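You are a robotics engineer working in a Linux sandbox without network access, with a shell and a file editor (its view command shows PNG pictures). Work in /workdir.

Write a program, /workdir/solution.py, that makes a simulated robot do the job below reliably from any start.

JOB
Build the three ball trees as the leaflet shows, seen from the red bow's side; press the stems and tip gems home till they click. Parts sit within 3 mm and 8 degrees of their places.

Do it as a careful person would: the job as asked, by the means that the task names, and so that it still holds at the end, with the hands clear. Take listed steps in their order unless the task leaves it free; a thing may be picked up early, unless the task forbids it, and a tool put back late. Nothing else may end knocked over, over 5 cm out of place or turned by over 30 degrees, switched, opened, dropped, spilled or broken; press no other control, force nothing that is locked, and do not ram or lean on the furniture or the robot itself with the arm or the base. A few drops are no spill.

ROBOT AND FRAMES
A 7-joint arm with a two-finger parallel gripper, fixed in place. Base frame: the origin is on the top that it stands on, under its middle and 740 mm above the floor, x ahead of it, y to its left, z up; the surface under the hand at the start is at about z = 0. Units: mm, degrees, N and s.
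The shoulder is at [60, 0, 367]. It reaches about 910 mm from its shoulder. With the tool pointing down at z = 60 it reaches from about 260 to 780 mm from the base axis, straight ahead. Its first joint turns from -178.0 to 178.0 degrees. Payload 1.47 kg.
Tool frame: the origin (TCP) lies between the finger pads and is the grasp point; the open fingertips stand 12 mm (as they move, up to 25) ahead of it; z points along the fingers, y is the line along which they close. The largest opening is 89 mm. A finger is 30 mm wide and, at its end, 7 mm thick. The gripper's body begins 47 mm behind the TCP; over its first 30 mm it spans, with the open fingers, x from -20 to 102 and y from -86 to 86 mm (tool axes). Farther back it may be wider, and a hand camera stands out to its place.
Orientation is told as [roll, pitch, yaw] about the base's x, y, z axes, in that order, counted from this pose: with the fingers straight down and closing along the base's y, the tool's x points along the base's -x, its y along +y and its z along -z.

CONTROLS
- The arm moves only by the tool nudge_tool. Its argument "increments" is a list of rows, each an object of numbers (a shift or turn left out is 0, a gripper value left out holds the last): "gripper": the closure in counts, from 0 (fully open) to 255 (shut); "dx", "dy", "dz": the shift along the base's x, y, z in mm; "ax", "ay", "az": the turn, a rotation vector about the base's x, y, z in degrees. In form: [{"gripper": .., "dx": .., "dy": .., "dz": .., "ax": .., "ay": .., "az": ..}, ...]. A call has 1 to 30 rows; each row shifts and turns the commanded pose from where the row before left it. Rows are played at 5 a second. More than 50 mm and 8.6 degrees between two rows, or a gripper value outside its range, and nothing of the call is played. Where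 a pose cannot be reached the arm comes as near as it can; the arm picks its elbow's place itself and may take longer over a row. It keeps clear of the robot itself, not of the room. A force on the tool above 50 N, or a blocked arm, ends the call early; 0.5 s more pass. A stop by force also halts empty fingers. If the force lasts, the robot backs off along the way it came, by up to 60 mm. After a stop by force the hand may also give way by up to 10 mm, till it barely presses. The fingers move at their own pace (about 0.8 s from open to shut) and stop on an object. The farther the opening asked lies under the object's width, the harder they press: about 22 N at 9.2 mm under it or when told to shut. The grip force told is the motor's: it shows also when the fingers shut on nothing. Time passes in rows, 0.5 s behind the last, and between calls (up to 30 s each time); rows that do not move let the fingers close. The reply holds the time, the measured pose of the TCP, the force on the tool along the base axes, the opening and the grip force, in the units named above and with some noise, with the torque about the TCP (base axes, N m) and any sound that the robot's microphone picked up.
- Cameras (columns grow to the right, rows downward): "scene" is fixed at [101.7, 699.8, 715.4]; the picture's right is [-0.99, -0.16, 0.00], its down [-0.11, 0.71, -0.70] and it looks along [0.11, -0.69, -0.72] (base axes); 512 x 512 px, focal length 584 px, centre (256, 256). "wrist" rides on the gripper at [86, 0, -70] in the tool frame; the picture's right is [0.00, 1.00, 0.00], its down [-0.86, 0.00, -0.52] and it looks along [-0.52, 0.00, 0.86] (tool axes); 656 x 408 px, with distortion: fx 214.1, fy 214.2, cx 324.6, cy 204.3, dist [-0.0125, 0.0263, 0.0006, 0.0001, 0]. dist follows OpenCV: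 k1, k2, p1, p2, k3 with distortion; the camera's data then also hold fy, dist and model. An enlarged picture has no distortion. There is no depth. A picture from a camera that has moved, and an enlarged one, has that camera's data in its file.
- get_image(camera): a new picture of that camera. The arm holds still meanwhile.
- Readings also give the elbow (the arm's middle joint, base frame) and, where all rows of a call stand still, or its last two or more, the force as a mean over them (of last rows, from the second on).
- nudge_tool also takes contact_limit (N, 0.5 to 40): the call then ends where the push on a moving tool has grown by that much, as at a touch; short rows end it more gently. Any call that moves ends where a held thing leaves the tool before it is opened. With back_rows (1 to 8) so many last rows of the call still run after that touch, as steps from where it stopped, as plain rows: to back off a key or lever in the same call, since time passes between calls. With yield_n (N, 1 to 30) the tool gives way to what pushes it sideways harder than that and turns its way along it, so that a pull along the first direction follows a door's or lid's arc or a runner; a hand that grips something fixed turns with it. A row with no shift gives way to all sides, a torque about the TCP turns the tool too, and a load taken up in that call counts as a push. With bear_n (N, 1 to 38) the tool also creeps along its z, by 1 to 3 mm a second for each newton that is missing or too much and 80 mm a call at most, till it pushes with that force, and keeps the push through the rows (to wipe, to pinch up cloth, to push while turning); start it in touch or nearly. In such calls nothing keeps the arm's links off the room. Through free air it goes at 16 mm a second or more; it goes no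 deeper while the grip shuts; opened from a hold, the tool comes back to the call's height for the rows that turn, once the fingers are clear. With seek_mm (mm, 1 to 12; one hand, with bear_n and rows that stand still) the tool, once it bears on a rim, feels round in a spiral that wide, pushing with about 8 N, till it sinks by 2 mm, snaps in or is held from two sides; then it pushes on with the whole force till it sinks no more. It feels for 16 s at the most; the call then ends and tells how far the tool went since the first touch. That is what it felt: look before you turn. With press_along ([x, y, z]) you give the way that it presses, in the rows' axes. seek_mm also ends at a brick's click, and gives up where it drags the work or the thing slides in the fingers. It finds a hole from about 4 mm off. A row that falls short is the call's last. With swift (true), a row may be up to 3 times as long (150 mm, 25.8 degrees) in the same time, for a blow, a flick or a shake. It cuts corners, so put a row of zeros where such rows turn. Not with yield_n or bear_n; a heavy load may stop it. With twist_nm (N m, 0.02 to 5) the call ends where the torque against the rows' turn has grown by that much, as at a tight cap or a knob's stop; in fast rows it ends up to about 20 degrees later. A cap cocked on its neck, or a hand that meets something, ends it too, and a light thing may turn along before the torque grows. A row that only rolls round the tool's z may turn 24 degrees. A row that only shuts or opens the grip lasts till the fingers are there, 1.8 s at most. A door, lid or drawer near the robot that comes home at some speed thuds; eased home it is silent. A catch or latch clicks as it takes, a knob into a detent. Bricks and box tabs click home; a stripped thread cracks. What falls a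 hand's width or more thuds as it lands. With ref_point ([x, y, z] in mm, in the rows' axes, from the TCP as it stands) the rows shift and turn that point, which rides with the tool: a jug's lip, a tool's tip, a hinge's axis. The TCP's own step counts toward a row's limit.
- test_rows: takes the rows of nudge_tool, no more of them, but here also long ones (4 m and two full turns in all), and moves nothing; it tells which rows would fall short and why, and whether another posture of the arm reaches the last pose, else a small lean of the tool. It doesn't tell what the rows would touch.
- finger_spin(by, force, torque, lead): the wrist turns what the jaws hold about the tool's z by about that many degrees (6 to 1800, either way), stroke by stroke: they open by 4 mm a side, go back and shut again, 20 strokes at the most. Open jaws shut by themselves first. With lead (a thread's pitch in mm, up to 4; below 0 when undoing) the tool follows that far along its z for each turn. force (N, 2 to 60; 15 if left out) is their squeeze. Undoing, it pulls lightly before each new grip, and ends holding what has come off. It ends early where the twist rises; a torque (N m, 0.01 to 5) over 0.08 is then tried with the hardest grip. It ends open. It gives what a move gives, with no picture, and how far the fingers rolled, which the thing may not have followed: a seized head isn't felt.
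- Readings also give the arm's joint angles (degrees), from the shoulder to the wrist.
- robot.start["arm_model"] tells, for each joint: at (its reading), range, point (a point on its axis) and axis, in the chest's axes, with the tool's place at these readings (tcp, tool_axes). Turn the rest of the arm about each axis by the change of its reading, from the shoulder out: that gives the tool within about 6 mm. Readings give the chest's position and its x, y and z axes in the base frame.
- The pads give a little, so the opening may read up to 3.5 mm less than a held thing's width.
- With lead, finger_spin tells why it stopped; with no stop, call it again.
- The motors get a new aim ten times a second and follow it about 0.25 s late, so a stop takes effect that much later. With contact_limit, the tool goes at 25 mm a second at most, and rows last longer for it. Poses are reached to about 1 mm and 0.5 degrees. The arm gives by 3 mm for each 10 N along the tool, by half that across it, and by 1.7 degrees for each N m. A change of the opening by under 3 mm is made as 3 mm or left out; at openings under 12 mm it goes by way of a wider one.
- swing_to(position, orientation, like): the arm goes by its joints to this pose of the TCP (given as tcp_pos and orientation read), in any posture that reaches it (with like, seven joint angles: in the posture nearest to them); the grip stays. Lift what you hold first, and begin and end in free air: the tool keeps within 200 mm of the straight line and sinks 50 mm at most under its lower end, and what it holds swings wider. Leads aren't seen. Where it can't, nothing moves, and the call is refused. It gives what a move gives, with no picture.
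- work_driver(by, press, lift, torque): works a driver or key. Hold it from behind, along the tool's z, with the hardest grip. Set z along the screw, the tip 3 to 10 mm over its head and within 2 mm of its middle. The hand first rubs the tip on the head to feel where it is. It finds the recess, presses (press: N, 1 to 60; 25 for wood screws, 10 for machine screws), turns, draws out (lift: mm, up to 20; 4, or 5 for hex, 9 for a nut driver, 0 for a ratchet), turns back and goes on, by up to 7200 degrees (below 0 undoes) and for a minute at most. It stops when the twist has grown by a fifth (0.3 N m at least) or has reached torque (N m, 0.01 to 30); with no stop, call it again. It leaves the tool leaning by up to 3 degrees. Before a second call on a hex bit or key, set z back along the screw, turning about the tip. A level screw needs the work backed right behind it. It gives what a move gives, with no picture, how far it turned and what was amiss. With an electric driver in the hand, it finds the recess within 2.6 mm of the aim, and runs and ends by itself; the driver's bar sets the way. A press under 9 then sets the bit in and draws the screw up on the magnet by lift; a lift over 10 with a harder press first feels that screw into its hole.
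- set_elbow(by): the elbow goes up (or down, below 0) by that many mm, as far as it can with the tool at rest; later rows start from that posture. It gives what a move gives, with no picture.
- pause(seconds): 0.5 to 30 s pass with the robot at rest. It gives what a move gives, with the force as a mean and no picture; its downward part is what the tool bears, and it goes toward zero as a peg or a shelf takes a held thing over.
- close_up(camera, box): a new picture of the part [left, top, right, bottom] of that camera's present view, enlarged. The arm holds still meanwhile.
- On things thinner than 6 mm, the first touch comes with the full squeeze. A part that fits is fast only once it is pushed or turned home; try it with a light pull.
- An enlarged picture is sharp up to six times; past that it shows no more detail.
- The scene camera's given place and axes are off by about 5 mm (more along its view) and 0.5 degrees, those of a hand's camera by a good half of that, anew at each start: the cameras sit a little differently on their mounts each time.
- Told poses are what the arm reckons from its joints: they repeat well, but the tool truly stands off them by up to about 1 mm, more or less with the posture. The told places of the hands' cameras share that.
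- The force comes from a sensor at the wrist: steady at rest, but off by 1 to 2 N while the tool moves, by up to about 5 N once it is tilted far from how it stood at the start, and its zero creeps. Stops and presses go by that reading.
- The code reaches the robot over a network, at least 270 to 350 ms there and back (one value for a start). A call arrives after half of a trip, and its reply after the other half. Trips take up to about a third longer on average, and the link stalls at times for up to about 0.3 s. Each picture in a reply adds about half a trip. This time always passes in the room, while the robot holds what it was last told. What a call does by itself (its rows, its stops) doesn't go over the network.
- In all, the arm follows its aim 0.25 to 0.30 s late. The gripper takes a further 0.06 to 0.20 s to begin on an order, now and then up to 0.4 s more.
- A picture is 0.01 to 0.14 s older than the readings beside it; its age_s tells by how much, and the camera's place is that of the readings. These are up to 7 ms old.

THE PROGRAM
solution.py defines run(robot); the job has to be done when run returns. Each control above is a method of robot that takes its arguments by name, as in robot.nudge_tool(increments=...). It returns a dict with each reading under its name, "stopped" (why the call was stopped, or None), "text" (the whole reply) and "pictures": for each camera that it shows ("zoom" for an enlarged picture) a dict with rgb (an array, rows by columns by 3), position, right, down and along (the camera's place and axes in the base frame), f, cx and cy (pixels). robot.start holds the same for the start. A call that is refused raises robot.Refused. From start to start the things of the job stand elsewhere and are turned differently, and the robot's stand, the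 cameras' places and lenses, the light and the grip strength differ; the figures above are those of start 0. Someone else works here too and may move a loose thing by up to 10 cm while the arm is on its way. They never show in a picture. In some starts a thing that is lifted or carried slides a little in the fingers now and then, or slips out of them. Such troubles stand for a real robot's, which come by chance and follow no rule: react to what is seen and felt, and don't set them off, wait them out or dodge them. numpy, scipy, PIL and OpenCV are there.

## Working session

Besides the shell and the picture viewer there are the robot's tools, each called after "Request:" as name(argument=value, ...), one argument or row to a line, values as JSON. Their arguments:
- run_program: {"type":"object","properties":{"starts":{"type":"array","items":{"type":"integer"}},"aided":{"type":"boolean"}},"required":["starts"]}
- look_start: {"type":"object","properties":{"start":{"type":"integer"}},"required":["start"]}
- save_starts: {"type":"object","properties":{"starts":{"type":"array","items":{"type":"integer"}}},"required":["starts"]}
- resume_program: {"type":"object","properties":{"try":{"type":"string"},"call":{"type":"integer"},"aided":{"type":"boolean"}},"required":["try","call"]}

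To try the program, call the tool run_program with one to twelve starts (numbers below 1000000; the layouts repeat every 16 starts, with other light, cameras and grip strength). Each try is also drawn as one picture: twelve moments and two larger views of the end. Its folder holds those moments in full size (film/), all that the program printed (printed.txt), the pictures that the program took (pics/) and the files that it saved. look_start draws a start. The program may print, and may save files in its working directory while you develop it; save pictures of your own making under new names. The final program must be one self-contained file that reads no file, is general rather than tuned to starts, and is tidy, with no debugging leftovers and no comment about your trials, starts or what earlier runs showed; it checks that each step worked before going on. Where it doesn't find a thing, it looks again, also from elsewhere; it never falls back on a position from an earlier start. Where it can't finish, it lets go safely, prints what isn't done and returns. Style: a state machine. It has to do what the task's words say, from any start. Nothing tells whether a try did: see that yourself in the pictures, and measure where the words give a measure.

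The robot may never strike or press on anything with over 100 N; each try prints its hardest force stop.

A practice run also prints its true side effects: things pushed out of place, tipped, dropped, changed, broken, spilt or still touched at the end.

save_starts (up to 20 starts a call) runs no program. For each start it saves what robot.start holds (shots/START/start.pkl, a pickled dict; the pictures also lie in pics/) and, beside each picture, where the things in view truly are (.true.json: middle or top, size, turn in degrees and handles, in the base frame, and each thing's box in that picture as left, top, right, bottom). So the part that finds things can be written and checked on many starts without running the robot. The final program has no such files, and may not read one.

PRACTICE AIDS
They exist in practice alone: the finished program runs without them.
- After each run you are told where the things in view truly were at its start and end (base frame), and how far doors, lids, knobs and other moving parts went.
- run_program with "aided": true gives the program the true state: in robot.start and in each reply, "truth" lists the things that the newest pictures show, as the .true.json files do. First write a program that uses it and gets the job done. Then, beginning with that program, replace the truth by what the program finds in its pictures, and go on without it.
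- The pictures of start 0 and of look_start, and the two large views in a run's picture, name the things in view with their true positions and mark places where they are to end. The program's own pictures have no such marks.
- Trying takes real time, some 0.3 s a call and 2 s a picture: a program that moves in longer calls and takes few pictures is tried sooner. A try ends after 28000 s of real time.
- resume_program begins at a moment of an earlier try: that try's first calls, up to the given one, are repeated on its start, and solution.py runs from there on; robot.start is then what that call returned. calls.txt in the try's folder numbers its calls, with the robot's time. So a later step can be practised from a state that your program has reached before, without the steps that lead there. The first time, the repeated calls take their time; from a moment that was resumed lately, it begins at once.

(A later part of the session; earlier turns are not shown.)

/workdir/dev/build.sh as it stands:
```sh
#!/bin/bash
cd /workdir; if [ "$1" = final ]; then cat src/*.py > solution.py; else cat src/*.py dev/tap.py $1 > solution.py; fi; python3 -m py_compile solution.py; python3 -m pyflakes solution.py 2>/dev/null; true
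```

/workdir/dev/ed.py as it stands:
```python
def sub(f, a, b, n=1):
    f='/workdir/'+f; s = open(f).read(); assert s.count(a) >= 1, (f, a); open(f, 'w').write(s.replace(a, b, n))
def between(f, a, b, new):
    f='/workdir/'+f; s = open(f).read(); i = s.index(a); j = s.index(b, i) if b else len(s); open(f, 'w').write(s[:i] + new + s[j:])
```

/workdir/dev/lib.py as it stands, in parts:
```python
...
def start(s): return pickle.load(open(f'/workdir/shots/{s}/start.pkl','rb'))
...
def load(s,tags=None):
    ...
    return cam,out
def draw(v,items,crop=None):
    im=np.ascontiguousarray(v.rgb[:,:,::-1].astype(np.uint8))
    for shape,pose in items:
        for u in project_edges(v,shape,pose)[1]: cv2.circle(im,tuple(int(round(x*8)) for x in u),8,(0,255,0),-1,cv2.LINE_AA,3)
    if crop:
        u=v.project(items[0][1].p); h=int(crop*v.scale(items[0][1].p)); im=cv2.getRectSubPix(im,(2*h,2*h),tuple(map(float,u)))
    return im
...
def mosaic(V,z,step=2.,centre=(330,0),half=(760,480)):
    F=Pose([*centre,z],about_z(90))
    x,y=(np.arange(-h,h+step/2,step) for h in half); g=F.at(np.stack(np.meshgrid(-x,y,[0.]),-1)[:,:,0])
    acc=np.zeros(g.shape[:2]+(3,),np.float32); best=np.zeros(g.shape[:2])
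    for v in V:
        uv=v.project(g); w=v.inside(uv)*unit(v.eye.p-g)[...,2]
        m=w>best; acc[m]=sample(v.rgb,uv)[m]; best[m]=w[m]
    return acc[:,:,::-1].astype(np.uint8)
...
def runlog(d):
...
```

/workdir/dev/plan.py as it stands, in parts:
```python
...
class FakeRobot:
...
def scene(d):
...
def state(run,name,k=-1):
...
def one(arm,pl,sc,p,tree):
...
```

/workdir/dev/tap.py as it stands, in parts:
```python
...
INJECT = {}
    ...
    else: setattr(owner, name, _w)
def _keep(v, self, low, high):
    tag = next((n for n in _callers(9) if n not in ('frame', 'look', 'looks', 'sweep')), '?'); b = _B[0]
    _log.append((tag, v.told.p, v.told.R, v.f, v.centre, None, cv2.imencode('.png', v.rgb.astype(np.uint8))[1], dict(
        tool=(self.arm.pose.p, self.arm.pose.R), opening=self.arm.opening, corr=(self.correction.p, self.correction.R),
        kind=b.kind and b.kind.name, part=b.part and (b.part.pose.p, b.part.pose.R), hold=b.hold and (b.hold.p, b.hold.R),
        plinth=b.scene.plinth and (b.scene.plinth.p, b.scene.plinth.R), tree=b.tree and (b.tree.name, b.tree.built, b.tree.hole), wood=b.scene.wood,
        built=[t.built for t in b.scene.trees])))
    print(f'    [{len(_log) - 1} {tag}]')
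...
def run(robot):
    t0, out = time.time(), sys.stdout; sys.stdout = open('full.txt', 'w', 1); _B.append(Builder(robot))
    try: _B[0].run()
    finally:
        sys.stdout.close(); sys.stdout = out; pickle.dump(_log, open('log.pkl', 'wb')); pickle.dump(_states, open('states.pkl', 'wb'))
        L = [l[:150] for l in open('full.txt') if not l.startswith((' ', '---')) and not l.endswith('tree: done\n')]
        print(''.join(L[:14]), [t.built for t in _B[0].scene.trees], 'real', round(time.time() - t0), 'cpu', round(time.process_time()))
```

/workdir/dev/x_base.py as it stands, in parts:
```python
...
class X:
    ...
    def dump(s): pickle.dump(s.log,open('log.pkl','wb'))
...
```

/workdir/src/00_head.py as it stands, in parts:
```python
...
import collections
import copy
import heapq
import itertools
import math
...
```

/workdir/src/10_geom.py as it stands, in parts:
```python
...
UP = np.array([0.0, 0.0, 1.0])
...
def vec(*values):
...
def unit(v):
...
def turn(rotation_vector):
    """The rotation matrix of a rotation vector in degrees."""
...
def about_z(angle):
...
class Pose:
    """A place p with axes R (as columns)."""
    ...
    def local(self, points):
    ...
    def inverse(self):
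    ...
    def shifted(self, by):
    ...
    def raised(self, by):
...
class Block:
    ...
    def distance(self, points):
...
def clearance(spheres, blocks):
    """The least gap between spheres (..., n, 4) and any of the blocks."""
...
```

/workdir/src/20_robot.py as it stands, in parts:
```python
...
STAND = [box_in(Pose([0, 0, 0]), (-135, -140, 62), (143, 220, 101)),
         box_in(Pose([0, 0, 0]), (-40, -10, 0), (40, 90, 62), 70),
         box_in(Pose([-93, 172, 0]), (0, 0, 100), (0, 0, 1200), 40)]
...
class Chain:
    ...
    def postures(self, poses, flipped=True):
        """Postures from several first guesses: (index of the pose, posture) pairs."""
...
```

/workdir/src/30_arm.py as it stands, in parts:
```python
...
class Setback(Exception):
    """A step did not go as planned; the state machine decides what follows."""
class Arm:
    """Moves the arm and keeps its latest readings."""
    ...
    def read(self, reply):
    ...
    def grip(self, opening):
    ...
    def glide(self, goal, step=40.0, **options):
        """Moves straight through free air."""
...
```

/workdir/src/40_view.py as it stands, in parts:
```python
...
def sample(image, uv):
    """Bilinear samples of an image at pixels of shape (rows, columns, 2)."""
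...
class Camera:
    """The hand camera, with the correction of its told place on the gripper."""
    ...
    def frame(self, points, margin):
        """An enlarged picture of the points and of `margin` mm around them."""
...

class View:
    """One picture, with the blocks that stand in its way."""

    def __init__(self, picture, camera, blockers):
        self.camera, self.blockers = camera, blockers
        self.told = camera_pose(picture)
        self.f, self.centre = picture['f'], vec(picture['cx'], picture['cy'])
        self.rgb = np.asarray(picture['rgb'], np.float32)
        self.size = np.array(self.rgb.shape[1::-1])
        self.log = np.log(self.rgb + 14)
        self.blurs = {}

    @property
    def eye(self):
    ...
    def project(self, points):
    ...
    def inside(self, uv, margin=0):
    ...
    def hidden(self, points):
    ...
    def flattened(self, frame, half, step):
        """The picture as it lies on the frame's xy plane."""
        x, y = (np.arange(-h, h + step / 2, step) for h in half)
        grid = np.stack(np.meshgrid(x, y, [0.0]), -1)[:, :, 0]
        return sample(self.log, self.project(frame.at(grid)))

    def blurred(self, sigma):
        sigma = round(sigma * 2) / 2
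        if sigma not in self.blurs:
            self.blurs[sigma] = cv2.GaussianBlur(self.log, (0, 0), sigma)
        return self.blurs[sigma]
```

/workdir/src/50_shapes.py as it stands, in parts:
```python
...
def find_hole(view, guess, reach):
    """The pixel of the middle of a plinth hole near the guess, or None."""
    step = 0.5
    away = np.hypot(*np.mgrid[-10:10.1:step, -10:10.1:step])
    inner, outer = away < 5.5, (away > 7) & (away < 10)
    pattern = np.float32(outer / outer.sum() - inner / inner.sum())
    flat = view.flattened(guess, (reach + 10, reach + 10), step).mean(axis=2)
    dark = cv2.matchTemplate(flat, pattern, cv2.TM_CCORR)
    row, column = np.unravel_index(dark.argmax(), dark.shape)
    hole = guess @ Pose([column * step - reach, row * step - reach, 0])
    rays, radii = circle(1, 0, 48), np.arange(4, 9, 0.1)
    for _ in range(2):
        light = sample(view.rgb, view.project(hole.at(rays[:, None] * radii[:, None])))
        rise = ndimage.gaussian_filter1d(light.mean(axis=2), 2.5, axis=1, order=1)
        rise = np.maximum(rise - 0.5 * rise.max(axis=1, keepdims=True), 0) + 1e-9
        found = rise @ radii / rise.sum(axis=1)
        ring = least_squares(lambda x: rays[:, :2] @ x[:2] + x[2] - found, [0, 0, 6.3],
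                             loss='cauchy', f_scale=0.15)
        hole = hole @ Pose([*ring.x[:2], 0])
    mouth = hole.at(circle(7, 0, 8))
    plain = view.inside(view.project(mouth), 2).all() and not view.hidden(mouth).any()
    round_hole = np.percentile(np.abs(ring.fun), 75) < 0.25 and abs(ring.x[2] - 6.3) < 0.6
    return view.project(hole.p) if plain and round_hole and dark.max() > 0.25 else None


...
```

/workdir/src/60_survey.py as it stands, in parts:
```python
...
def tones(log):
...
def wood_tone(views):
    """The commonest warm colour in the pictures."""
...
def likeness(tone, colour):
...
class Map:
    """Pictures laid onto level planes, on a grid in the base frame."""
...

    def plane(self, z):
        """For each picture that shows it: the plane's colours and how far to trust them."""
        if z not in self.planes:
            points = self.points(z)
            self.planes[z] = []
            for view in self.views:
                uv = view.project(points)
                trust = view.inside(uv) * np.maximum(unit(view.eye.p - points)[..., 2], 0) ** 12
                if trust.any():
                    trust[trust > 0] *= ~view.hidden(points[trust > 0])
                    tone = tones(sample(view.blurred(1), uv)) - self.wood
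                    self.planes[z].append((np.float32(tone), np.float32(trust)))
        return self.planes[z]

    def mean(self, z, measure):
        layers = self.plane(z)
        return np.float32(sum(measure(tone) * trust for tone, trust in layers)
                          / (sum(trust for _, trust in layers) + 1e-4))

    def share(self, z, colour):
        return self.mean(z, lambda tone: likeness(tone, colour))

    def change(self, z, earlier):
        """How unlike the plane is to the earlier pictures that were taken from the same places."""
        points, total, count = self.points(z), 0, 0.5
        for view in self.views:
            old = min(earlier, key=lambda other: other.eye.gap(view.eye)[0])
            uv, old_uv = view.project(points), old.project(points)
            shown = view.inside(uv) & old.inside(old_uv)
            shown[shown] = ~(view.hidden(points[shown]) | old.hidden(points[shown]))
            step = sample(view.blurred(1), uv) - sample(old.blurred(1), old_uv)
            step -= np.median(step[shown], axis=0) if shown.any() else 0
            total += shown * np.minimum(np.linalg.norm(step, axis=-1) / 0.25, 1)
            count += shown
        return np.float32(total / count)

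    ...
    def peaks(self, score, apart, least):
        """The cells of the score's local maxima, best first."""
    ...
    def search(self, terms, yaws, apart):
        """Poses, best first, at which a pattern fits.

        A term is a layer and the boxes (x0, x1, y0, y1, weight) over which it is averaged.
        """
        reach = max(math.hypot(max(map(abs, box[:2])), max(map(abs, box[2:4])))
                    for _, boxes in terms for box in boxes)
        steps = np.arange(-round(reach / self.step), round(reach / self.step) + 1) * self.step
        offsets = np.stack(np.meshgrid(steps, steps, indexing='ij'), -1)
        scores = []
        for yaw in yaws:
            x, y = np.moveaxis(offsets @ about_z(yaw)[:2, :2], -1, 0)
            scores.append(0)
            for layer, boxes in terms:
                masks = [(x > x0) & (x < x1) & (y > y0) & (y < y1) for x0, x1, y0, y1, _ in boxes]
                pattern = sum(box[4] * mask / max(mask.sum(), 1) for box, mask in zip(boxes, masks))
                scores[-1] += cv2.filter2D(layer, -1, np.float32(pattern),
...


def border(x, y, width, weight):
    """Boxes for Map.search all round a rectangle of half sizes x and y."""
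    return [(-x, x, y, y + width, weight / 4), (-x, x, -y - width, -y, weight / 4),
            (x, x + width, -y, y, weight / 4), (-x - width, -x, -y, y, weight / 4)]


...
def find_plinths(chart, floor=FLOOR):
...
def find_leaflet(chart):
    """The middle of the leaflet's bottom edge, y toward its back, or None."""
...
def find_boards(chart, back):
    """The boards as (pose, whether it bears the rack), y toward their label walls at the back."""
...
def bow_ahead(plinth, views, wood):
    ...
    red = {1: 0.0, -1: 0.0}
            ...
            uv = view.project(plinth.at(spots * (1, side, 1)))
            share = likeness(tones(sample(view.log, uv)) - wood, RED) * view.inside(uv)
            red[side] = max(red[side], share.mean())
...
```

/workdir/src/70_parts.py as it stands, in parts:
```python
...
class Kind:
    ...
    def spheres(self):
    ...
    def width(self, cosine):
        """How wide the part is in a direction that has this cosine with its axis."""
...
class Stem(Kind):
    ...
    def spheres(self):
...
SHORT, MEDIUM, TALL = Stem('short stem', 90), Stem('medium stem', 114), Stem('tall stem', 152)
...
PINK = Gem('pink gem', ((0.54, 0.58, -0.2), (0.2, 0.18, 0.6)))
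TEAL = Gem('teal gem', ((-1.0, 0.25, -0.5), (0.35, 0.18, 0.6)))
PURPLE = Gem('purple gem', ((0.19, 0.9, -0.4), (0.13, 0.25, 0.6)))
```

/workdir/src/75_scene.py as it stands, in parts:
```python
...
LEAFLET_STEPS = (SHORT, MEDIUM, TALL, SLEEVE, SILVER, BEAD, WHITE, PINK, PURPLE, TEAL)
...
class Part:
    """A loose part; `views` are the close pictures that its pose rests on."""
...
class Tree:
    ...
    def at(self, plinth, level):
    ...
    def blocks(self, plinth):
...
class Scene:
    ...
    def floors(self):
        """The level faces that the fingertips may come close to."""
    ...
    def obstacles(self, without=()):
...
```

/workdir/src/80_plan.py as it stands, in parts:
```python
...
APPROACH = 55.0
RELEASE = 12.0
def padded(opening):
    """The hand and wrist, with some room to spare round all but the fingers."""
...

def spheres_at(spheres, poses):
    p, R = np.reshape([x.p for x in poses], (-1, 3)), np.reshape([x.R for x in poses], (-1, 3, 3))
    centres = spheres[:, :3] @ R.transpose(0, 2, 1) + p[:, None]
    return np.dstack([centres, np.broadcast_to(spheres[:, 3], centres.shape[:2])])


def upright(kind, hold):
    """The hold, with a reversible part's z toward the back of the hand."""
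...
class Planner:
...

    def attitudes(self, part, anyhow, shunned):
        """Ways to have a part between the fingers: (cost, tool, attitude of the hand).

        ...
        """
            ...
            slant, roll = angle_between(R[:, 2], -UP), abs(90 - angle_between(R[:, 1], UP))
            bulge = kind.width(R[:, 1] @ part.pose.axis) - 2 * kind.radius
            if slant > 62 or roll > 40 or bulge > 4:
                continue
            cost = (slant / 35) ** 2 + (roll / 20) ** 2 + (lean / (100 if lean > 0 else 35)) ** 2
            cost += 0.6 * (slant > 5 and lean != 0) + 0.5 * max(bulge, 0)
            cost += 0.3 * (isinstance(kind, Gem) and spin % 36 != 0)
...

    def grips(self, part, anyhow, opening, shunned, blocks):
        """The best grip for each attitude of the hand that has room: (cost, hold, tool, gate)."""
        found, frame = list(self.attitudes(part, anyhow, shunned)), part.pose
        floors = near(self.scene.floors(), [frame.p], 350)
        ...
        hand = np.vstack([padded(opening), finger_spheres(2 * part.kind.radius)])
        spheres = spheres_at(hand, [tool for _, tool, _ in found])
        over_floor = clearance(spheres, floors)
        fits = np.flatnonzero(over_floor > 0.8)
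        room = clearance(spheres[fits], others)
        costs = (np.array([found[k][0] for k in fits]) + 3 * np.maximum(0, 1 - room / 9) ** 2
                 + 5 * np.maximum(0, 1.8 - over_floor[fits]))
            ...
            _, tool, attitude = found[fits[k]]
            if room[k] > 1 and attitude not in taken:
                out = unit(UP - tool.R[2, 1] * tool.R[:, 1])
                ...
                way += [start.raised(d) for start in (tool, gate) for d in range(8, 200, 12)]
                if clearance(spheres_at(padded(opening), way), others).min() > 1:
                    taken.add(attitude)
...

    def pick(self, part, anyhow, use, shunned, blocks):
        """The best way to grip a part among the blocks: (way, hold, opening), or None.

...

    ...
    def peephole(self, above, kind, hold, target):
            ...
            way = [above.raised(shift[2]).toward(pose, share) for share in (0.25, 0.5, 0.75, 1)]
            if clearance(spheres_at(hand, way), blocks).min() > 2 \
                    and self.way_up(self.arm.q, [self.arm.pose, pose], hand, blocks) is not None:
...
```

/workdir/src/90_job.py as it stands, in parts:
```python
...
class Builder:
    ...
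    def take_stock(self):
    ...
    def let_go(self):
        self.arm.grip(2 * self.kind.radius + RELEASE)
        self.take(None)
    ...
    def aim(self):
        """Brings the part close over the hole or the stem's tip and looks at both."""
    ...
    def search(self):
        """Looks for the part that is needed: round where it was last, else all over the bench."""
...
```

```bash
cd /workdir/dev && python - <<'E'
from ed import *
sub('src/00_head.py',"import copy\n","import copy\nimport functools\n")
V='src/40_view.py'
sub(V,'''class View:
''','''class Image:
    """A picture's colours on a log scale, on which an edge is as strong in light as in shade."""

    def __init__(self, rgb):
        self.log = np.log(np.asarray(rgb, np.float32) + DARK)

    @functools.lru_cache(maxsize=12)
    def blurred(self, sigma):
        return cv2.GaussianBlur(self.log, (0, 0), sigma)


class View:
''')
sub(V,'''        self.rgb = np.asarray(picture['rgb'], np.float32)
        self.size = np.array(self.rgb.shape[1::-1])
        self.log = np.log(self.rgb + 14)
        self.blurs = {}
''','''        self.image = Image(picture['rgb'])
        self.size = np.array(self.image.log.shape[1::-1])
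''')
between(V,"    def blurred(self, sigma):\n        sigma = round",None,'''    def blurred(self, sigma):
        return self.image.blurred(round(sigma * 2) / 2)


''')
sub(V,"return sample(self.log, self.project(frame.at(grid)))","return sample(self.image.log, self.project(frame.at(grid)))")
sub(V,"np.log(np.asarray(rgb, np.float32) + DARK)","np.log(np.asarray(rgb, np.float32) + 14)")
sub('src/50_shapes.py',"light = sample(view.rgb, view.project(hole.at(rays[:, None] * radii[:, None])))","light = np.exp(sample(view.image.log, view.project(hole.at(rays[:, None] * radii[:, None]))))")
S='src/60_survey.py'
sub(S,"sample(view.log, uv)","sample(view.image.log, uv)")
between(S,"    def plane(self, z):","    def change(self",'''    def plane(self, z):
        """For each picture: the plane's cells that it shows, their colours, and its weight there."""
        if z not in self.planes:
            points = self.points(z)
            self.planes[z] = []
            for view in self.views:
                uv = view.project(points)
                shown = view.inside(uv)
                shown[shown] = ~view.hidden(points[shown])
                tone = tones(sample(view.blurred(1), uv)[shown]) - self.wood
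                trust = np.maximum(unit(view.eye.p - points[shown])[:, 2], 0) ** 12
                self.planes[z].append((shown, np.float32(tone), np.float32(trust)))
        return self.planes[z]

    def share(self, z, colour):
        """How much each cell of the plane looks like the colour."""
        total, weight = np.zeros((2, *self.grid.shape[:2]), np.float32)
        for shown, tone, trust in self.plane(z):
            total[shown] += likeness(tone, colour) * trust
            weight[shown] += trust
        return total / (weight + 1e-4)

''')
sub(S,'''            scores.append(0)
''','''            scores.append(0)
''')
P='src/80_plan.py'
sub(P,'''def spheres_at(spheres, poses):
    p, R = np.reshape([x.p for x in poses], (-1, 3)), np.reshape([x.R for x in poses], (-1, 3, 3))
    centres = spheres[:, :3] @ R.transpose(0, 2, 1) + p[:, None]
    return np.dstack([centres, np.broadcast_to(spheres[:, 3], centres.shape[:2])])
''','''def room_at(poses, spheres, blocks):
    """For each pose of the spheres, their least gap to the blocks."""
    gaps = [np.zeros(0)]
    for k in range(0, len(poses), 500):
        p, R = (np.array(a) for a in zip(*((pose.p, pose.R) for pose in poses[k:k + 500])))
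        centres = spheres[:, :3] @ R.transpose(0, 2, 1) + p[:, None]
        radii = np.broadcast_to(spheres[:, 3], centres.shape[:2])
        gaps.append(clearance(np.dstack([centres, radii]), blocks))
    return np.concatenate(gaps)
''')
sub(P,'''        spheres = spheres_at(hand, [tool for _, tool, _ in found])
        over_floor = clearance(spheres, floors)
        fits = np.flatnonzero(over_floor > 0.8)
        room = clearance(spheres[fits], others)
''','''        over_floor = room_at([tool for _, tool, _ in found], hand, floors)
        fits = np.flatnonzero(over_floor > 0.8)
        room = room_at([found[k][1] for k in fits], hand, others)
''')
sub(P,"clearance(spheres_at(padded(opening), way), others).min() > 1","room_at(way, padded(opening), others).min() > 1")
sub(P,"clearance(spheres_at(hand, way), blocks).min() > 2","room_at(way, hand, blocks).min() > 2")
sub('dev/tap.py',"cv2.imencode('.png', v.rgb.astype(np.uint8))[1]","_spill(v)")
sub('dev/tap.py',"def _keep(","def _spill(v):\n    return cv2.imencode('.jpg', (np.exp(v.image.log) - 13.5).astype(np.uint8), [cv2.IMWRITE_JPEG_QUALITY, 98, cv2.IMWRITE_JPEG_SAMPLING_FACTOR, cv2.IMWRITE_JPEG_SAMPLING_FACTOR_444])[1]\ndef _keep(")
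sub('dev/tap.py',"'cpu', round(time.process_time()))","'cpu', round(time.process_time()), 'MB', __import__('resource').getrusage(0).ru_maxrss // 1024)")
s=open('lib.py').read().replace("v.rgb[:,:,::-1]","rgb(v)[:,:,::-1]").replace("sample(v.rgb,uv)","sample(rgb(v),uv)").replace("def draw(","def rgb(v): return np.exp(v.image.log)-13.5\ndef draw(",1); open('lib.py','w').write(s)
E
grep -n "\.mean(z\|\.rgb\|view\.log\|spheres_at" ../src/*; cat > mem.py <<'E'
from plan import *
import resource
def mb(t): print(t, resource.getrusage(0).ru_maxrss//1024, round(time.process_time(),1))
mb('start')
L=pickle.load(open('/workdir/runs/022_start1612/log.pkl','rb'))[:11]; pickle.dump(L,open('/tmp/L/log.pkl','wb')) if len(sys.argv)>1 else 0
E
mkdir -p /tmp/L && python mem.py 1 && cat > mem.py <<'E'
from plan import *
import resource
def mb(t): print(t, resource.getrusage(0).ru_maxrss//1024, round(time.process_time(),1))
mb('start'); V=runlog('/tmp/L'); mb('views')
d,sc,arm,pl=state('022_start1612','choose',0); sc.wood=wood_tone(V); mid=vec(260,0); half=vec(590,850)
c=Map(V,sc.wood,mid-half,mid+half,4); print(find_leaflet(c).p,sc.leaflet.p); mb('leaflet'); print([b.p for b,_ in find_boards(c,sc.back)]); mb('boards'); print([p.p for p in find_plinths(c)]); mb('plinth')
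c=Map(V,sc.wood,mid-half,mid+half,3); sc.parts=[]
for k in LEAFLET_STEPS[3:]: sc.take_stock(k,c); print([p.pose.p.round() for p in sc.parts if p.kind is k])
mb('stock'); del c
d,sc,arm,pl=state('022_start70005','prepare',-1); p=[p for p in sc.parts if p.kind is TEAL][0]; print(p.pose.p,p.pose.axis); print(one(arm,pl,sc,p,sc.trees[1])); mb('plan')
E
OMP_NUM_THREADS=1 timeout 300 python mem.py
```

```text
start 101 0.7
start 102 0.4
views 142 0.4
[463.45  35.95  -0.  ] [465.48  33.83   0.  ]
leaflet 360 1.4
[array([ 308.72, -321.54,   -0.  ]), array([315.34, 388.57,  -0.  ])]
boards 360 2.1
[array([315.55,  79.67,  43.  ]), array([699.13, 384.66,  43.  ]), array([-214.18,  194.91,   43.  ])]
plinth 360 2.8
[array([261., 446.,  15.]), array([267., 386.,  15.]), array([ 99., 410.,  15.]), array([324., 809.,  15.])]
[array([ 322., -374.,   31.]), array([ 209., -241.,   32.])]
[array([ 384., -304.,   15.]), array([ 396., -382.,   15.])]
[array([ 314., -234.,   27.]), array([ 188., -484.,   16.])]
[array([168., 338.,  15.])]
[array([399., 458.,  15.])]
[array([372., 401.,  15.])]
stock 360 4.9
[241.83 405.07  23.98] [0.4  0.63 0.67]
tea/48 NONE[242. 405.  24.]
plan 360 5.7
```

```bash
cd /workdir/dev && python - <<'E'
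from ed import *
S='src/60_survey.py'
between(S,"        scores = []\n        for yaw in yaws:","\n\ndef border",'''        best, best_yaw = np.zeros((2, *self.grid.shape[:2]))
        for yaw in yaws:
            x, y = np.moveaxis(offsets @ about_z(yaw)[:2, :2], -1, 0)
            score = 0
            for layer, boxes in terms:
                masks = [(x > x0) & (x < x1) & (y > y0) & (y < y1) for x0, x1, y0, y1, _ in boxes]
                pattern = sum(box[4] * mask / max(mask.sum(), 1) for box, mask in zip(boxes, masks))
                score += cv2.filter2D(layer, -1, np.float32(pattern),
                                      borderType=cv2.BORDER_CONSTANT)
            best_yaw[score > best] = yaw
            best = np.maximum(best, score)
        return [(best[cell], Pose([*self.grid[cell], 0], about_z(best_yaw[cell])))
                for cell in self.peaks(best, apart, 0.2)]
''')
P='src/80_plan.py'
sub(P,"if slant > 62 or roll > 40 or bulge > 4:","if slant > 62 or roll > 40 or bulge > 7:")
sub(P,"0.5 * max(bulge, 0)","0.3 * max(bulge, 0)")
E
OMP_NUM_THREADS=1 timeout 300 python mem.py | grep -v '^\[a'
```

```text
start 102 0.4
views 142 0.5
[463.45  35.95  -0.  ] [465.48  33.83   0.  ]
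leaflet 198 1.4
boards 202 2.1
plinth 205 2.8
stock 254 5.0
[241.83 405.07  23.98] [0.4  0.63 0.67]
tea/48:4.1,s0,l42>ASIDE48:1.8,s5,l50
plan 254 8.1
```

```bash
cd /workdir/dev && python - <<'E'
from ed import *
P='src/80_plan.py'
sub(P,"def attitudes(self, part, anyhow, shunned):","def attitudes(self, part, anyhow, opening, shunned):")
sub(P,"list(self.attitudes(part, anyhow, shunned))","list(self.attitudes(part, anyhow, opening, shunned))")
sub(P,'''            bulge = kind.width(R[:, 1] @ part.pose.axis) - 2 * kind.radius
            if slant > 62 or roll > 40 or bulge > 7:
''','''            width = kind.width(R[:, 1] @ part.pose.axis)
            if slant > 62 or roll > 40 or width > opening - 5:
''')
sub(P,"0.3 * max(bulge, 0)","0.3 * max(width - 2 * kind.radius, 0)")
sub('src/90_job.py',"self.arm.grip(2 * self.kind.radius + RELEASE)","self.arm.grip(self.arm.opening + RELEASE)")
E
cat > gem_mc.py <<'E'
from plan import *
rng=np.random.default_rng(int(sys.argv[1])); N=int(sys.argv[2])
runs=[d.split('/')[-2] for d in sorted(glob.glob('/workdir/runs/02[12]_*/states.pkl')) if '70005' not in d]
for n in range(N):
    r=runs[rng.integers(len(runs))]; d,sc,arm,pl=state(r,'review',0)
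    k=rng.integers(3); tree=sc.trees[(0,2,1)[k]]; sc.parts=[]
    for j in (0,2,1)[k:]: sc.trees[j].built-=1
    kind=tree.kinds[-1]; tilt,h=((0,13),(47,14.3),(90,11.9),(128,11.3))[rng.choice(4,p=(.1,.15,.35,.4))]
    B=sc.obstacles()+STAND; F=sc.floors(); rack=[b for b,x in sc.boards if x][0]; touch=rng.random()<.6
    while 1:
        t=rng.random(); p=rack.p*t+sc.plinth.p*(1-t)+rng.normal(size=3)*110; p[2]=0
        z=next((z for z in (sc.table+42,sc.table+8) if min(f.distance(vec(*p[:2],z-1)) for f in F)<0),sc.table)
        p[2]=z+h; g=min(b.distance(p) for b in B+[f for f in F if f.distance(vec(*p[:2],z-1))>0])
        if g>11 and (g<15 or not touch) and sc.leaflet.local(p)[1]<0 and STAND[0].distance(vec(*p[:2],80))>0: break
    part=Part(kind,Pose(p,about_z(rng.random()*360)@turn([0,tilt,0]))); sc.parts=[part]; t0=time.time()
    where='plinth'+str(sc.plinth.local(p).round()[:2]) if np.linalg.norm((p-sc.plinth.p)[:2])<160 else 'rack'+str(rack.local(p).round()[:2]) if np.linalg.norm(p-rack.p)<200 else ''
    print(r[4:],p.round(),where,round(g),one(arm,pl,sc,part,tree),round(time.time()-t0),flush=True)
E
(OMP_NUM_THREADS=1 timeout 500 python gem_mc.py 1 70 > /tmp/mc1.txt 2>&1 &) ; OMP_NUM_THREADS=1 timeout 500 python gem_mc.py 2 70 > /tmp/mc2.txt 2>&1; sleep 20; cat /tmp/mc?.txt | wc -l; grep -c ASIDE /tmp/mc?.txt; grep -h 'NONE\|LOOP\|NOWAY\|NOROUTE\|Error' /tmp/mc?.txt | cut -c1-170
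```

```text
140
/tmp/mc1.txt:32
/tmp/mc2.txt:26
start12 [291.  82.  55.] plinth[-19. -17.] 14 pur/90 NONE[291.  82.  55.] 1
start1615 [ 456. -202.   13.] plinth[ 98. 104.] 14 pur/128 NONE[ 456. -202.   13.] 2
start9 [210. 108.  14.] plinth[13. 68.] 27 pur/0 NONE[210. 108.  14.] 2
start1600 [ 455. -120.   14.] plinth[-97. 107.] 12 tea/0 NONE[ 455. -120.   14.] 5
start12 [291.  85.  55.] plinth[-21. -15.] 14 pin/90 NONE[291.  85.  55.] 1
start8 [162. 146.  15.] plinth[ 29. -93.] 46 tea/47 NONE[162. 146.  15.] 2
start70001 [288. 172.  54.] plinth[ -0. -25.] 13 pur/128 NONE[288. 172.  54.] 1
start7 [265. -41.  13.] plinth[106. -59.] 12 pin/90 NONE[265. -41.  13.] 0
start13 [269. 146.  55.] plinth[ 9. 23.] 14 tea/90 NONE[269. 146.  55.] 1
start1600 [ 242. -195.   54.] plinth[104.   3.] 12 pur/128 NONE[ 242. -195.   54.] 1
start7 [294. 154.  54.] plinth[-88. -22.] 11 pin/128 NONE[294. 154.  54.] 1
start1611 [461. -42.  12.] plinth[138.  32.] 12 pur/128 NONE[461. -42.  12.] 7
start1615 [665.  10.  13.] rack[111. 146.] 13 tea/90 NONE[665.  10.  13.] 1
start70001 [277. 234.  55.] plinth[-62. -17.] 14 pur/90 NONE[277. 234.  55.] 1
start1612 [348.  35.  54.] plinth[53. -5.] 18 pin/90 NONE[348.  35.  54.] 1
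start14 [341.  97.  55.] plinth[-59.   5.] 12 pin/90 NONE[341.  97.  55.] 1
start9 [400. 110.  13.] plinth[ -77. -100.] 13 pur/90 NONE[400. 110.  13.] 1
start10 [208. 127.  13.] plinth[-26.  53.] 12 pin/128 NONE[208. 127.  13.] 1
start1615 [663.  50.  21.] rack[ 84. 115.] 13 pur/90 NONE[663.  50.  21.] 1
start12 [464. 309.  13.] rack[ 80. 148.] 11 pin/128 NONE[464. 309.  13.] 6
start70001 [322. 201.  54.] plinth[-17.  17.] 13 tea/128 NONE[322. 201.  54.] 1
start1611 [218. -63.  13.] plinth[-105.   52.] 11 pur/90 NONE[218. -63.  13.] 0
start10 [193. 230.  55.] plinth[74. 21.] 12 tea/90 NONE[193. 230.  55.] 1
start70001 [472.  64.  14.]  13 pin/0 NONE[472.  64.  14.] 4
start7 [296.  61.  54.] plinth[  6. -25.] 14 pin/128 NONE[296.  61.  54.] 1
start14 [296. 126.  57.] plinth[-9. 24.] 15 pin/47 NONE[296. 126.  57.] 1
start1606 [298. 265.  55.] plinth[-32. -11.] 22 tea/128 NONE[298. 265.  55.] 1
```

```bash
cd /workdir/dev && cat > gem_why.py <<'E'
from plan import *
import re
rng=np.random.default_rng(0); H={0:13,47:14.3,90:11.9,128:11.3}
for l in open('/tmp/none.txt'):
    r=glob.glob('/workdir/runs/02[12]_'+l.split()[0])[0].split('/')[-1]; p=np.array(re.search(r'\[(.*?)\]',l)[1].split(),float); m=re.search(r'(pin|pur|tea)/(\d+)',l); k=['pin','pur','tea'].index(m[1])
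    f=f'/workdir/runs/{r}'; d=[d for n,d in pickle.load(open(f+'/states.pkl','rb')) if n=='review'][0]
    sc=scene(d); arm=Arm(FakeRobot(start(int(f.split('start')[1])%16))); arm.q,arm.pose,arm.opening=d['q'],Pose(*d['pose']),d['opening']; arm.aim=arm.pose; pl=Planner(arm,Camera(arm),sc)
    tree=sc.trees[(0,2,1)[k]]
    for j in (0,2,1)[k:]: sc.trees[j].built-=1
    part=Part(tree.kinds[-1],Pose(p,about_z(rng.random()*360)@turn([0,int(m[2]),0]))); sc.parts=[part]; t0=time.time()
    G=[list(pl.grips(part,True,o,[],sc.obstacles([part]))) for o in (40,33)]
    print(l[:l.index(m[1])],[len(g) for g in G],len(set(pl.chain.postures([x[2] for g in G for x in g[:90]])[0])),one(arm,pl,sc,part,tree)[:48],round(time.time()-t0),flush=True)
E
grep -h NONE /tmp/mc?.txt > /tmp/none.txt; OMP_NUM_THREADS=1 timeout 500 python gem_why.py
```

```text
start12 [291.  82.  55.] plinth[-19. -17.] 14  [0, 0] 0 pur/90 NONE[291.  82.  55.] 2
start1615 [ 456. -202.   13.] plinth[ 98. 104.] 14  [0, 0] 0 pur/128 NONE[ 456. -202.   13.] 2
start9 [210. 108.  14.] plinth[13. 68.] 27  [0, 0] 0 pur/0 NONE[210. 108.  14.] 2
start1600 [ 455. -120.   14.] plinth[-97. 107.] 12  [0, 0] 0 tea/0 NONE[ 455. -120.   14.] 6
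start12 [291.  85.  55.] plinth[-21. -15.] 14  [0, 0] 0 pin/90 NONE[291.  85.  55.] 2
start8 [162. 146.  15.] plinth[ 29. -93.] 46  [0, 0] 0 tea/47 NONE[162. 146.  15.] 3
start70001 [288. 172.  54.] plinth[ -0. -25.] 13  [0, 0] 0 pur/128 NONE[288. 172.  54.] 2
start7 [265. -41.  13.] plinth[106. -59.] 12  [2, 2] 4 pin/90:10.7,s10,l54+>ASIDE90:2.8,s10,l90+ 3
start13 [269. 146.  55.] plinth[ 9. 23.] 14  [0, 0] 0 tea/90 NONE[269. 146.  55.] 2
start1600 [ 242. -195.   54.] plinth[104.   3.] 12  [0, 0] 0 pur/128 NONE[ 242. -195.   54.] 1
start7 [294. 154.  54.] plinth[-88. -22.] 11  [0, 0] 0 pin/128 NONE[294. 154.  54.] 2
start1611 [461. -42.  12.] plinth[138.  32.] 12  [2, 3] 5 pur/128:10.1,s14,l130>ASIDE90:1.7,s0,l90+ 3
start1615 [665.  10.  13.] rack[111. 146.] 13  [0, 0] 0 tea/90 NONE[665.  10.  13.] 1
start70001 [277. 234.  55.] plinth[-62. -17.] 14  [0, 0] 0 pur/90 NONE[277. 234.  55.] 1
start1612 [348.  35.  54.] plinth[53. -5.] 18  [0, 0] 0 pin/90 NONE[348.  35.  54.] 2
start14 [341.  97.  55.] plinth[-59.   5.] 12  [0, 0] 0 pin/90 NONE[341.  97.  55.] 2
start9 [400. 110.  13.] plinth[ -77. -100.] 13  [0, 0] 0 pur/90 NONE[400. 110.  13.] 2
start10 [208. 127.  13.] plinth[-26.  53.] 12  [0, 0] 0 pin/128 NONE[208. 127.  13.] 1
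start1615 [663.  50.  21.] rack[ 84. 115.] 13  [0, 0] 0 pur/90 NONE[663.  50.  21.] 2
start12 [464. 309.  13.] rack[ 80. 148.] 11  [1, 0] 1 pin/128:9.7,s0,l134>ASIDE128:3.7,s38,l90+ 3
start70001 [322. 201.  54.] plinth[-17.  17.] 13  [0, 0] 0 tea/128 NONE[322. 201.  54.] 1
start1611 [218. -63.  13.] plinth[-105.   52.] 11  [2, 0] 2 pur/90:8.9,s10,l80+>ASIDE84:2.3,s9,l80+ 3
start10 [193. 230.  55.] plinth[74. 21.] 12  [0, 0] 0 tea/90 NONE[193. 230.  55.] 2
start70001 [472.  64.  14.]  13  [1, 1] 2 pin/0 NONE[472.  64.  14.] 7
start7 [296.  61.  54.] plinth[  6. -25.] 14  [0, 0] 0 pin/128 NONE[296.  61.  54.] 2
start14 [296. 126.  57.] plinth[-9. 24.] 15  [0, 0] 0 pin/47 NONE[296. 126.  57.] 3
start1606 [298. 265.  55.] plinth[-32. -11.] 22  [0, 0] 0 tea/128 NONE[298. 265.  55.] 2
```

```bash
cd /workdir/dev && cp ../src/80_plan.py /tmp/80_before.py && python - <<'E'
from ed import *
P='src/80_plan.py'
sub(P,"if slant > 62 or roll > 40","if slant > (82 if anyhow else 62) or roll > 40")
between(P,"            if room[k] > 1 and attitude not in taken:","    def pick(self",'''            if room[k] <= 1 or attitude in taken:
                continue
            outs = [unit(UP - tool.R[2, 1] * tool.R[:, 1]), unit(0.2 * UP - tool.axis)]
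            for out in outs[:1 + anyhow]:
                gate = tool.shifted(out * APPROACH)
                way = [tool.shifted(out * d) for d in range(6, 55, 6)]
                way += [start.raised(d) for start in ([gate] if anyhow else [gate, tool])
                        for d in range(8, 200, 12)]
                if room_at(way, padded(opening), others).min() > 1:
                    taken.add(attitude)
                    yield costs[k], upright(part.kind, tool.inverse() @ frame), tool, gate
                    break

''')
E
OMP_NUM_THREADS=1 timeout 500 python gem_why.py | cut -c1-130
```

```text
start12 [291.  82.  55.] plinth[-19. -17.] 14  [0, 0] 0 pur/90 NONE[291.  82.  55.] 2
start1615 [ 456. -202.   13.] plinth[ 98. 104.] 14  [0, 0] 0 pur/128 NONE[ 456. -202.   13.] 2
start9 [210. 108.  14.] plinth[13. 68.] 27  [0, 0] 0 pur/0 NONE[210. 108.  14.] 2
start1600 [ 455. -120.   14.] plinth[-97. 107.] 12  [0, 0] 0 tea/0 NONE[ 455. -120.   14.] 6
start12 [291.  85.  55.] plinth[-21. -15.] 14  [0, 0] 0 pin/90 NONE[291.  85.  55.] 2
start8 [162. 146.  15.] plinth[ 29. -93.] 46  [0, 0] 0 tea/47 NONE[162. 146.  15.] 2
start70001 [288. 172.  54.] plinth[ -0. -25.] 13  [0, 0] 0 pur/128 NONE[288. 172.  54.] 1
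start7 [265. -41.  13.] plinth[106. -59.] 12  [2, 2] 4 pin/90:10.7,s10,l54+>ASIDE90:2.8,s10,l90+ 2
start13 [269. 146.  55.] plinth[ 9. 23.] 14  [0, 0] 0 tea/90 NONE[269. 146.  55.] 2
start1600 [ 242. -195.   54.] plinth[104.   3.] 12  [0, 0] 0 pur/128 NONE[ 242. -195.   54.] 1
start7 [294. 154.  54.] plinth[-88. -22.] 11  [0, 0] 0 pin/128 NONE[294. 154.  54.] 2
start1611 [461. -42.  12.] plinth[138.  32.] 12  [2, 3] 5 pur/128:10.1,s14,l130>ASIDE90:1.7,s0,l90+ 3
start1615 [665.  10.  13.] rack[111. 146.] 13  [0, 0] 0 tea/90 NONE[665.  10.  13.] 1
start70001 [277. 234.  55.] plinth[-62. -17.] 14  [0, 0] 0 pur/90 NONE[277. 234.  55.] 2
start1612 [348.  35.  54.] plinth[53. -5.] 18  [0, 0] 0 pin/90 NONE[348.  35.  54.] 2
start14 [341.  97.  55.] plinth[-59.   5.] 12  [0, 0] 0 pin/90 NONE[341.  97.  55.] 2
start9 [400. 110.  13.] plinth[ -77. -100.] 13  [0, 0] 0 pur/90 NONE[400. 110.  13.] 2
start10 [208. 127.  13.] plinth[-26.  53.] 12  [0, 0] 0 pin/128 NONE[208. 127.  13.] 1
start1615 [663.  50.  21.] rack[ 84. 115.] 13  [0, 0] 0 pur/90 NONE[663.  50.  21.] 2
start12 [464. 309.  13.] rack[ 80. 148.] 11  [1, 0] 1 pin/128:9.7,s0,l134>ASIDE128:3.7,s38,l90+ 3
start70001 [322. 201.  54.] plinth[-17.  17.] 13  [0, 0] 0 tea/128 NONE[322. 201.  54.] 2
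start1611 [218. -63.  13.] plinth[-105.   52.] 11  [2, 0] 2 pur/90:8.9,s10,l80+>ASIDE84:2.3,s9,l80+ 3
start10 [193. 230.  55.] plinth[74. 21.] 12  [0, 0] 0 tea/90 NONE[193. 230.  55.] 2
start70001 [472.  64.  14.]  13  [2, 2] 4 pin/0 NONE[472.  64.  14.] 7
start7 [296.  61.  54.] plinth[  6. -25.] 14  [0, 0] 0 pin/128 NONE[296.  61.  54.] 2
start14 [296. 126.  57.] plinth[-9. 24.] 15  [0, 0] 0 pin/47 NONE[296. 126.  57.] 2
start1606 [298. 265.  55.] plinth[-32. -11.] 22  [0, 0] 0 tea/128 NONE[298. 265.  55.] 2
```

```bash
cd /workdir/dev && cp /tmp/80_before.py ../src/80_plan.py && cat > inj_gem.py <<'E'

# dev: stems and gems only, with injected drops
import random
LEAFLET_TREES = ((SHORT, PINK), (TALL, TEAL), (MEDIUM, PURPLE))
PATIENCE = 14
def _fall(b):
    a = b.arm; u = random.random(); p, t = a.aim.p, b.scene.plinth.p
    d = (t - p) * (1, 1, 0) * u * 0.5; step = unit(d + 1e-3) * 30
    try: a.glide(a.aim.shifted(d))
    except Setback: a.aim = a.pose
    row = dict(dx=float(step[0]), dy=float(step[1])) if u > 0.4 else {}
    b.robot.nudge_tool(increments=[dict(row, gripper=150), row, row] if row else [{'gripper': 150}])
    a.read(b.robot.nudge_tool(increments=[{'gripper': 255}])); print('DROP', (a.pose @ b.hold).p.round())
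    raise Setback('injected drop')
for _k in ('pink gem', 'purple gem', 'teal gem'): INJECT[('carry', _k)] = [_fall, _fall]
E
cd .. && sed -i 's/print(.*join(L\[:14\]), /print(len(L), "lines", /' dev/tap.py && grep -n "lines" dev/tap.py | cut -c1-200 && dev/build.sh dev/inj_gem.py
```

```text
77:        print(len(L), "lines", [t.built for t in _B[0].scene.trees], 'real', round(time.time() - t0), 'cpu', round(time.process_time()), 'MB', __import__('resource').getrusage(0).ru_maxrss // 1024)
```

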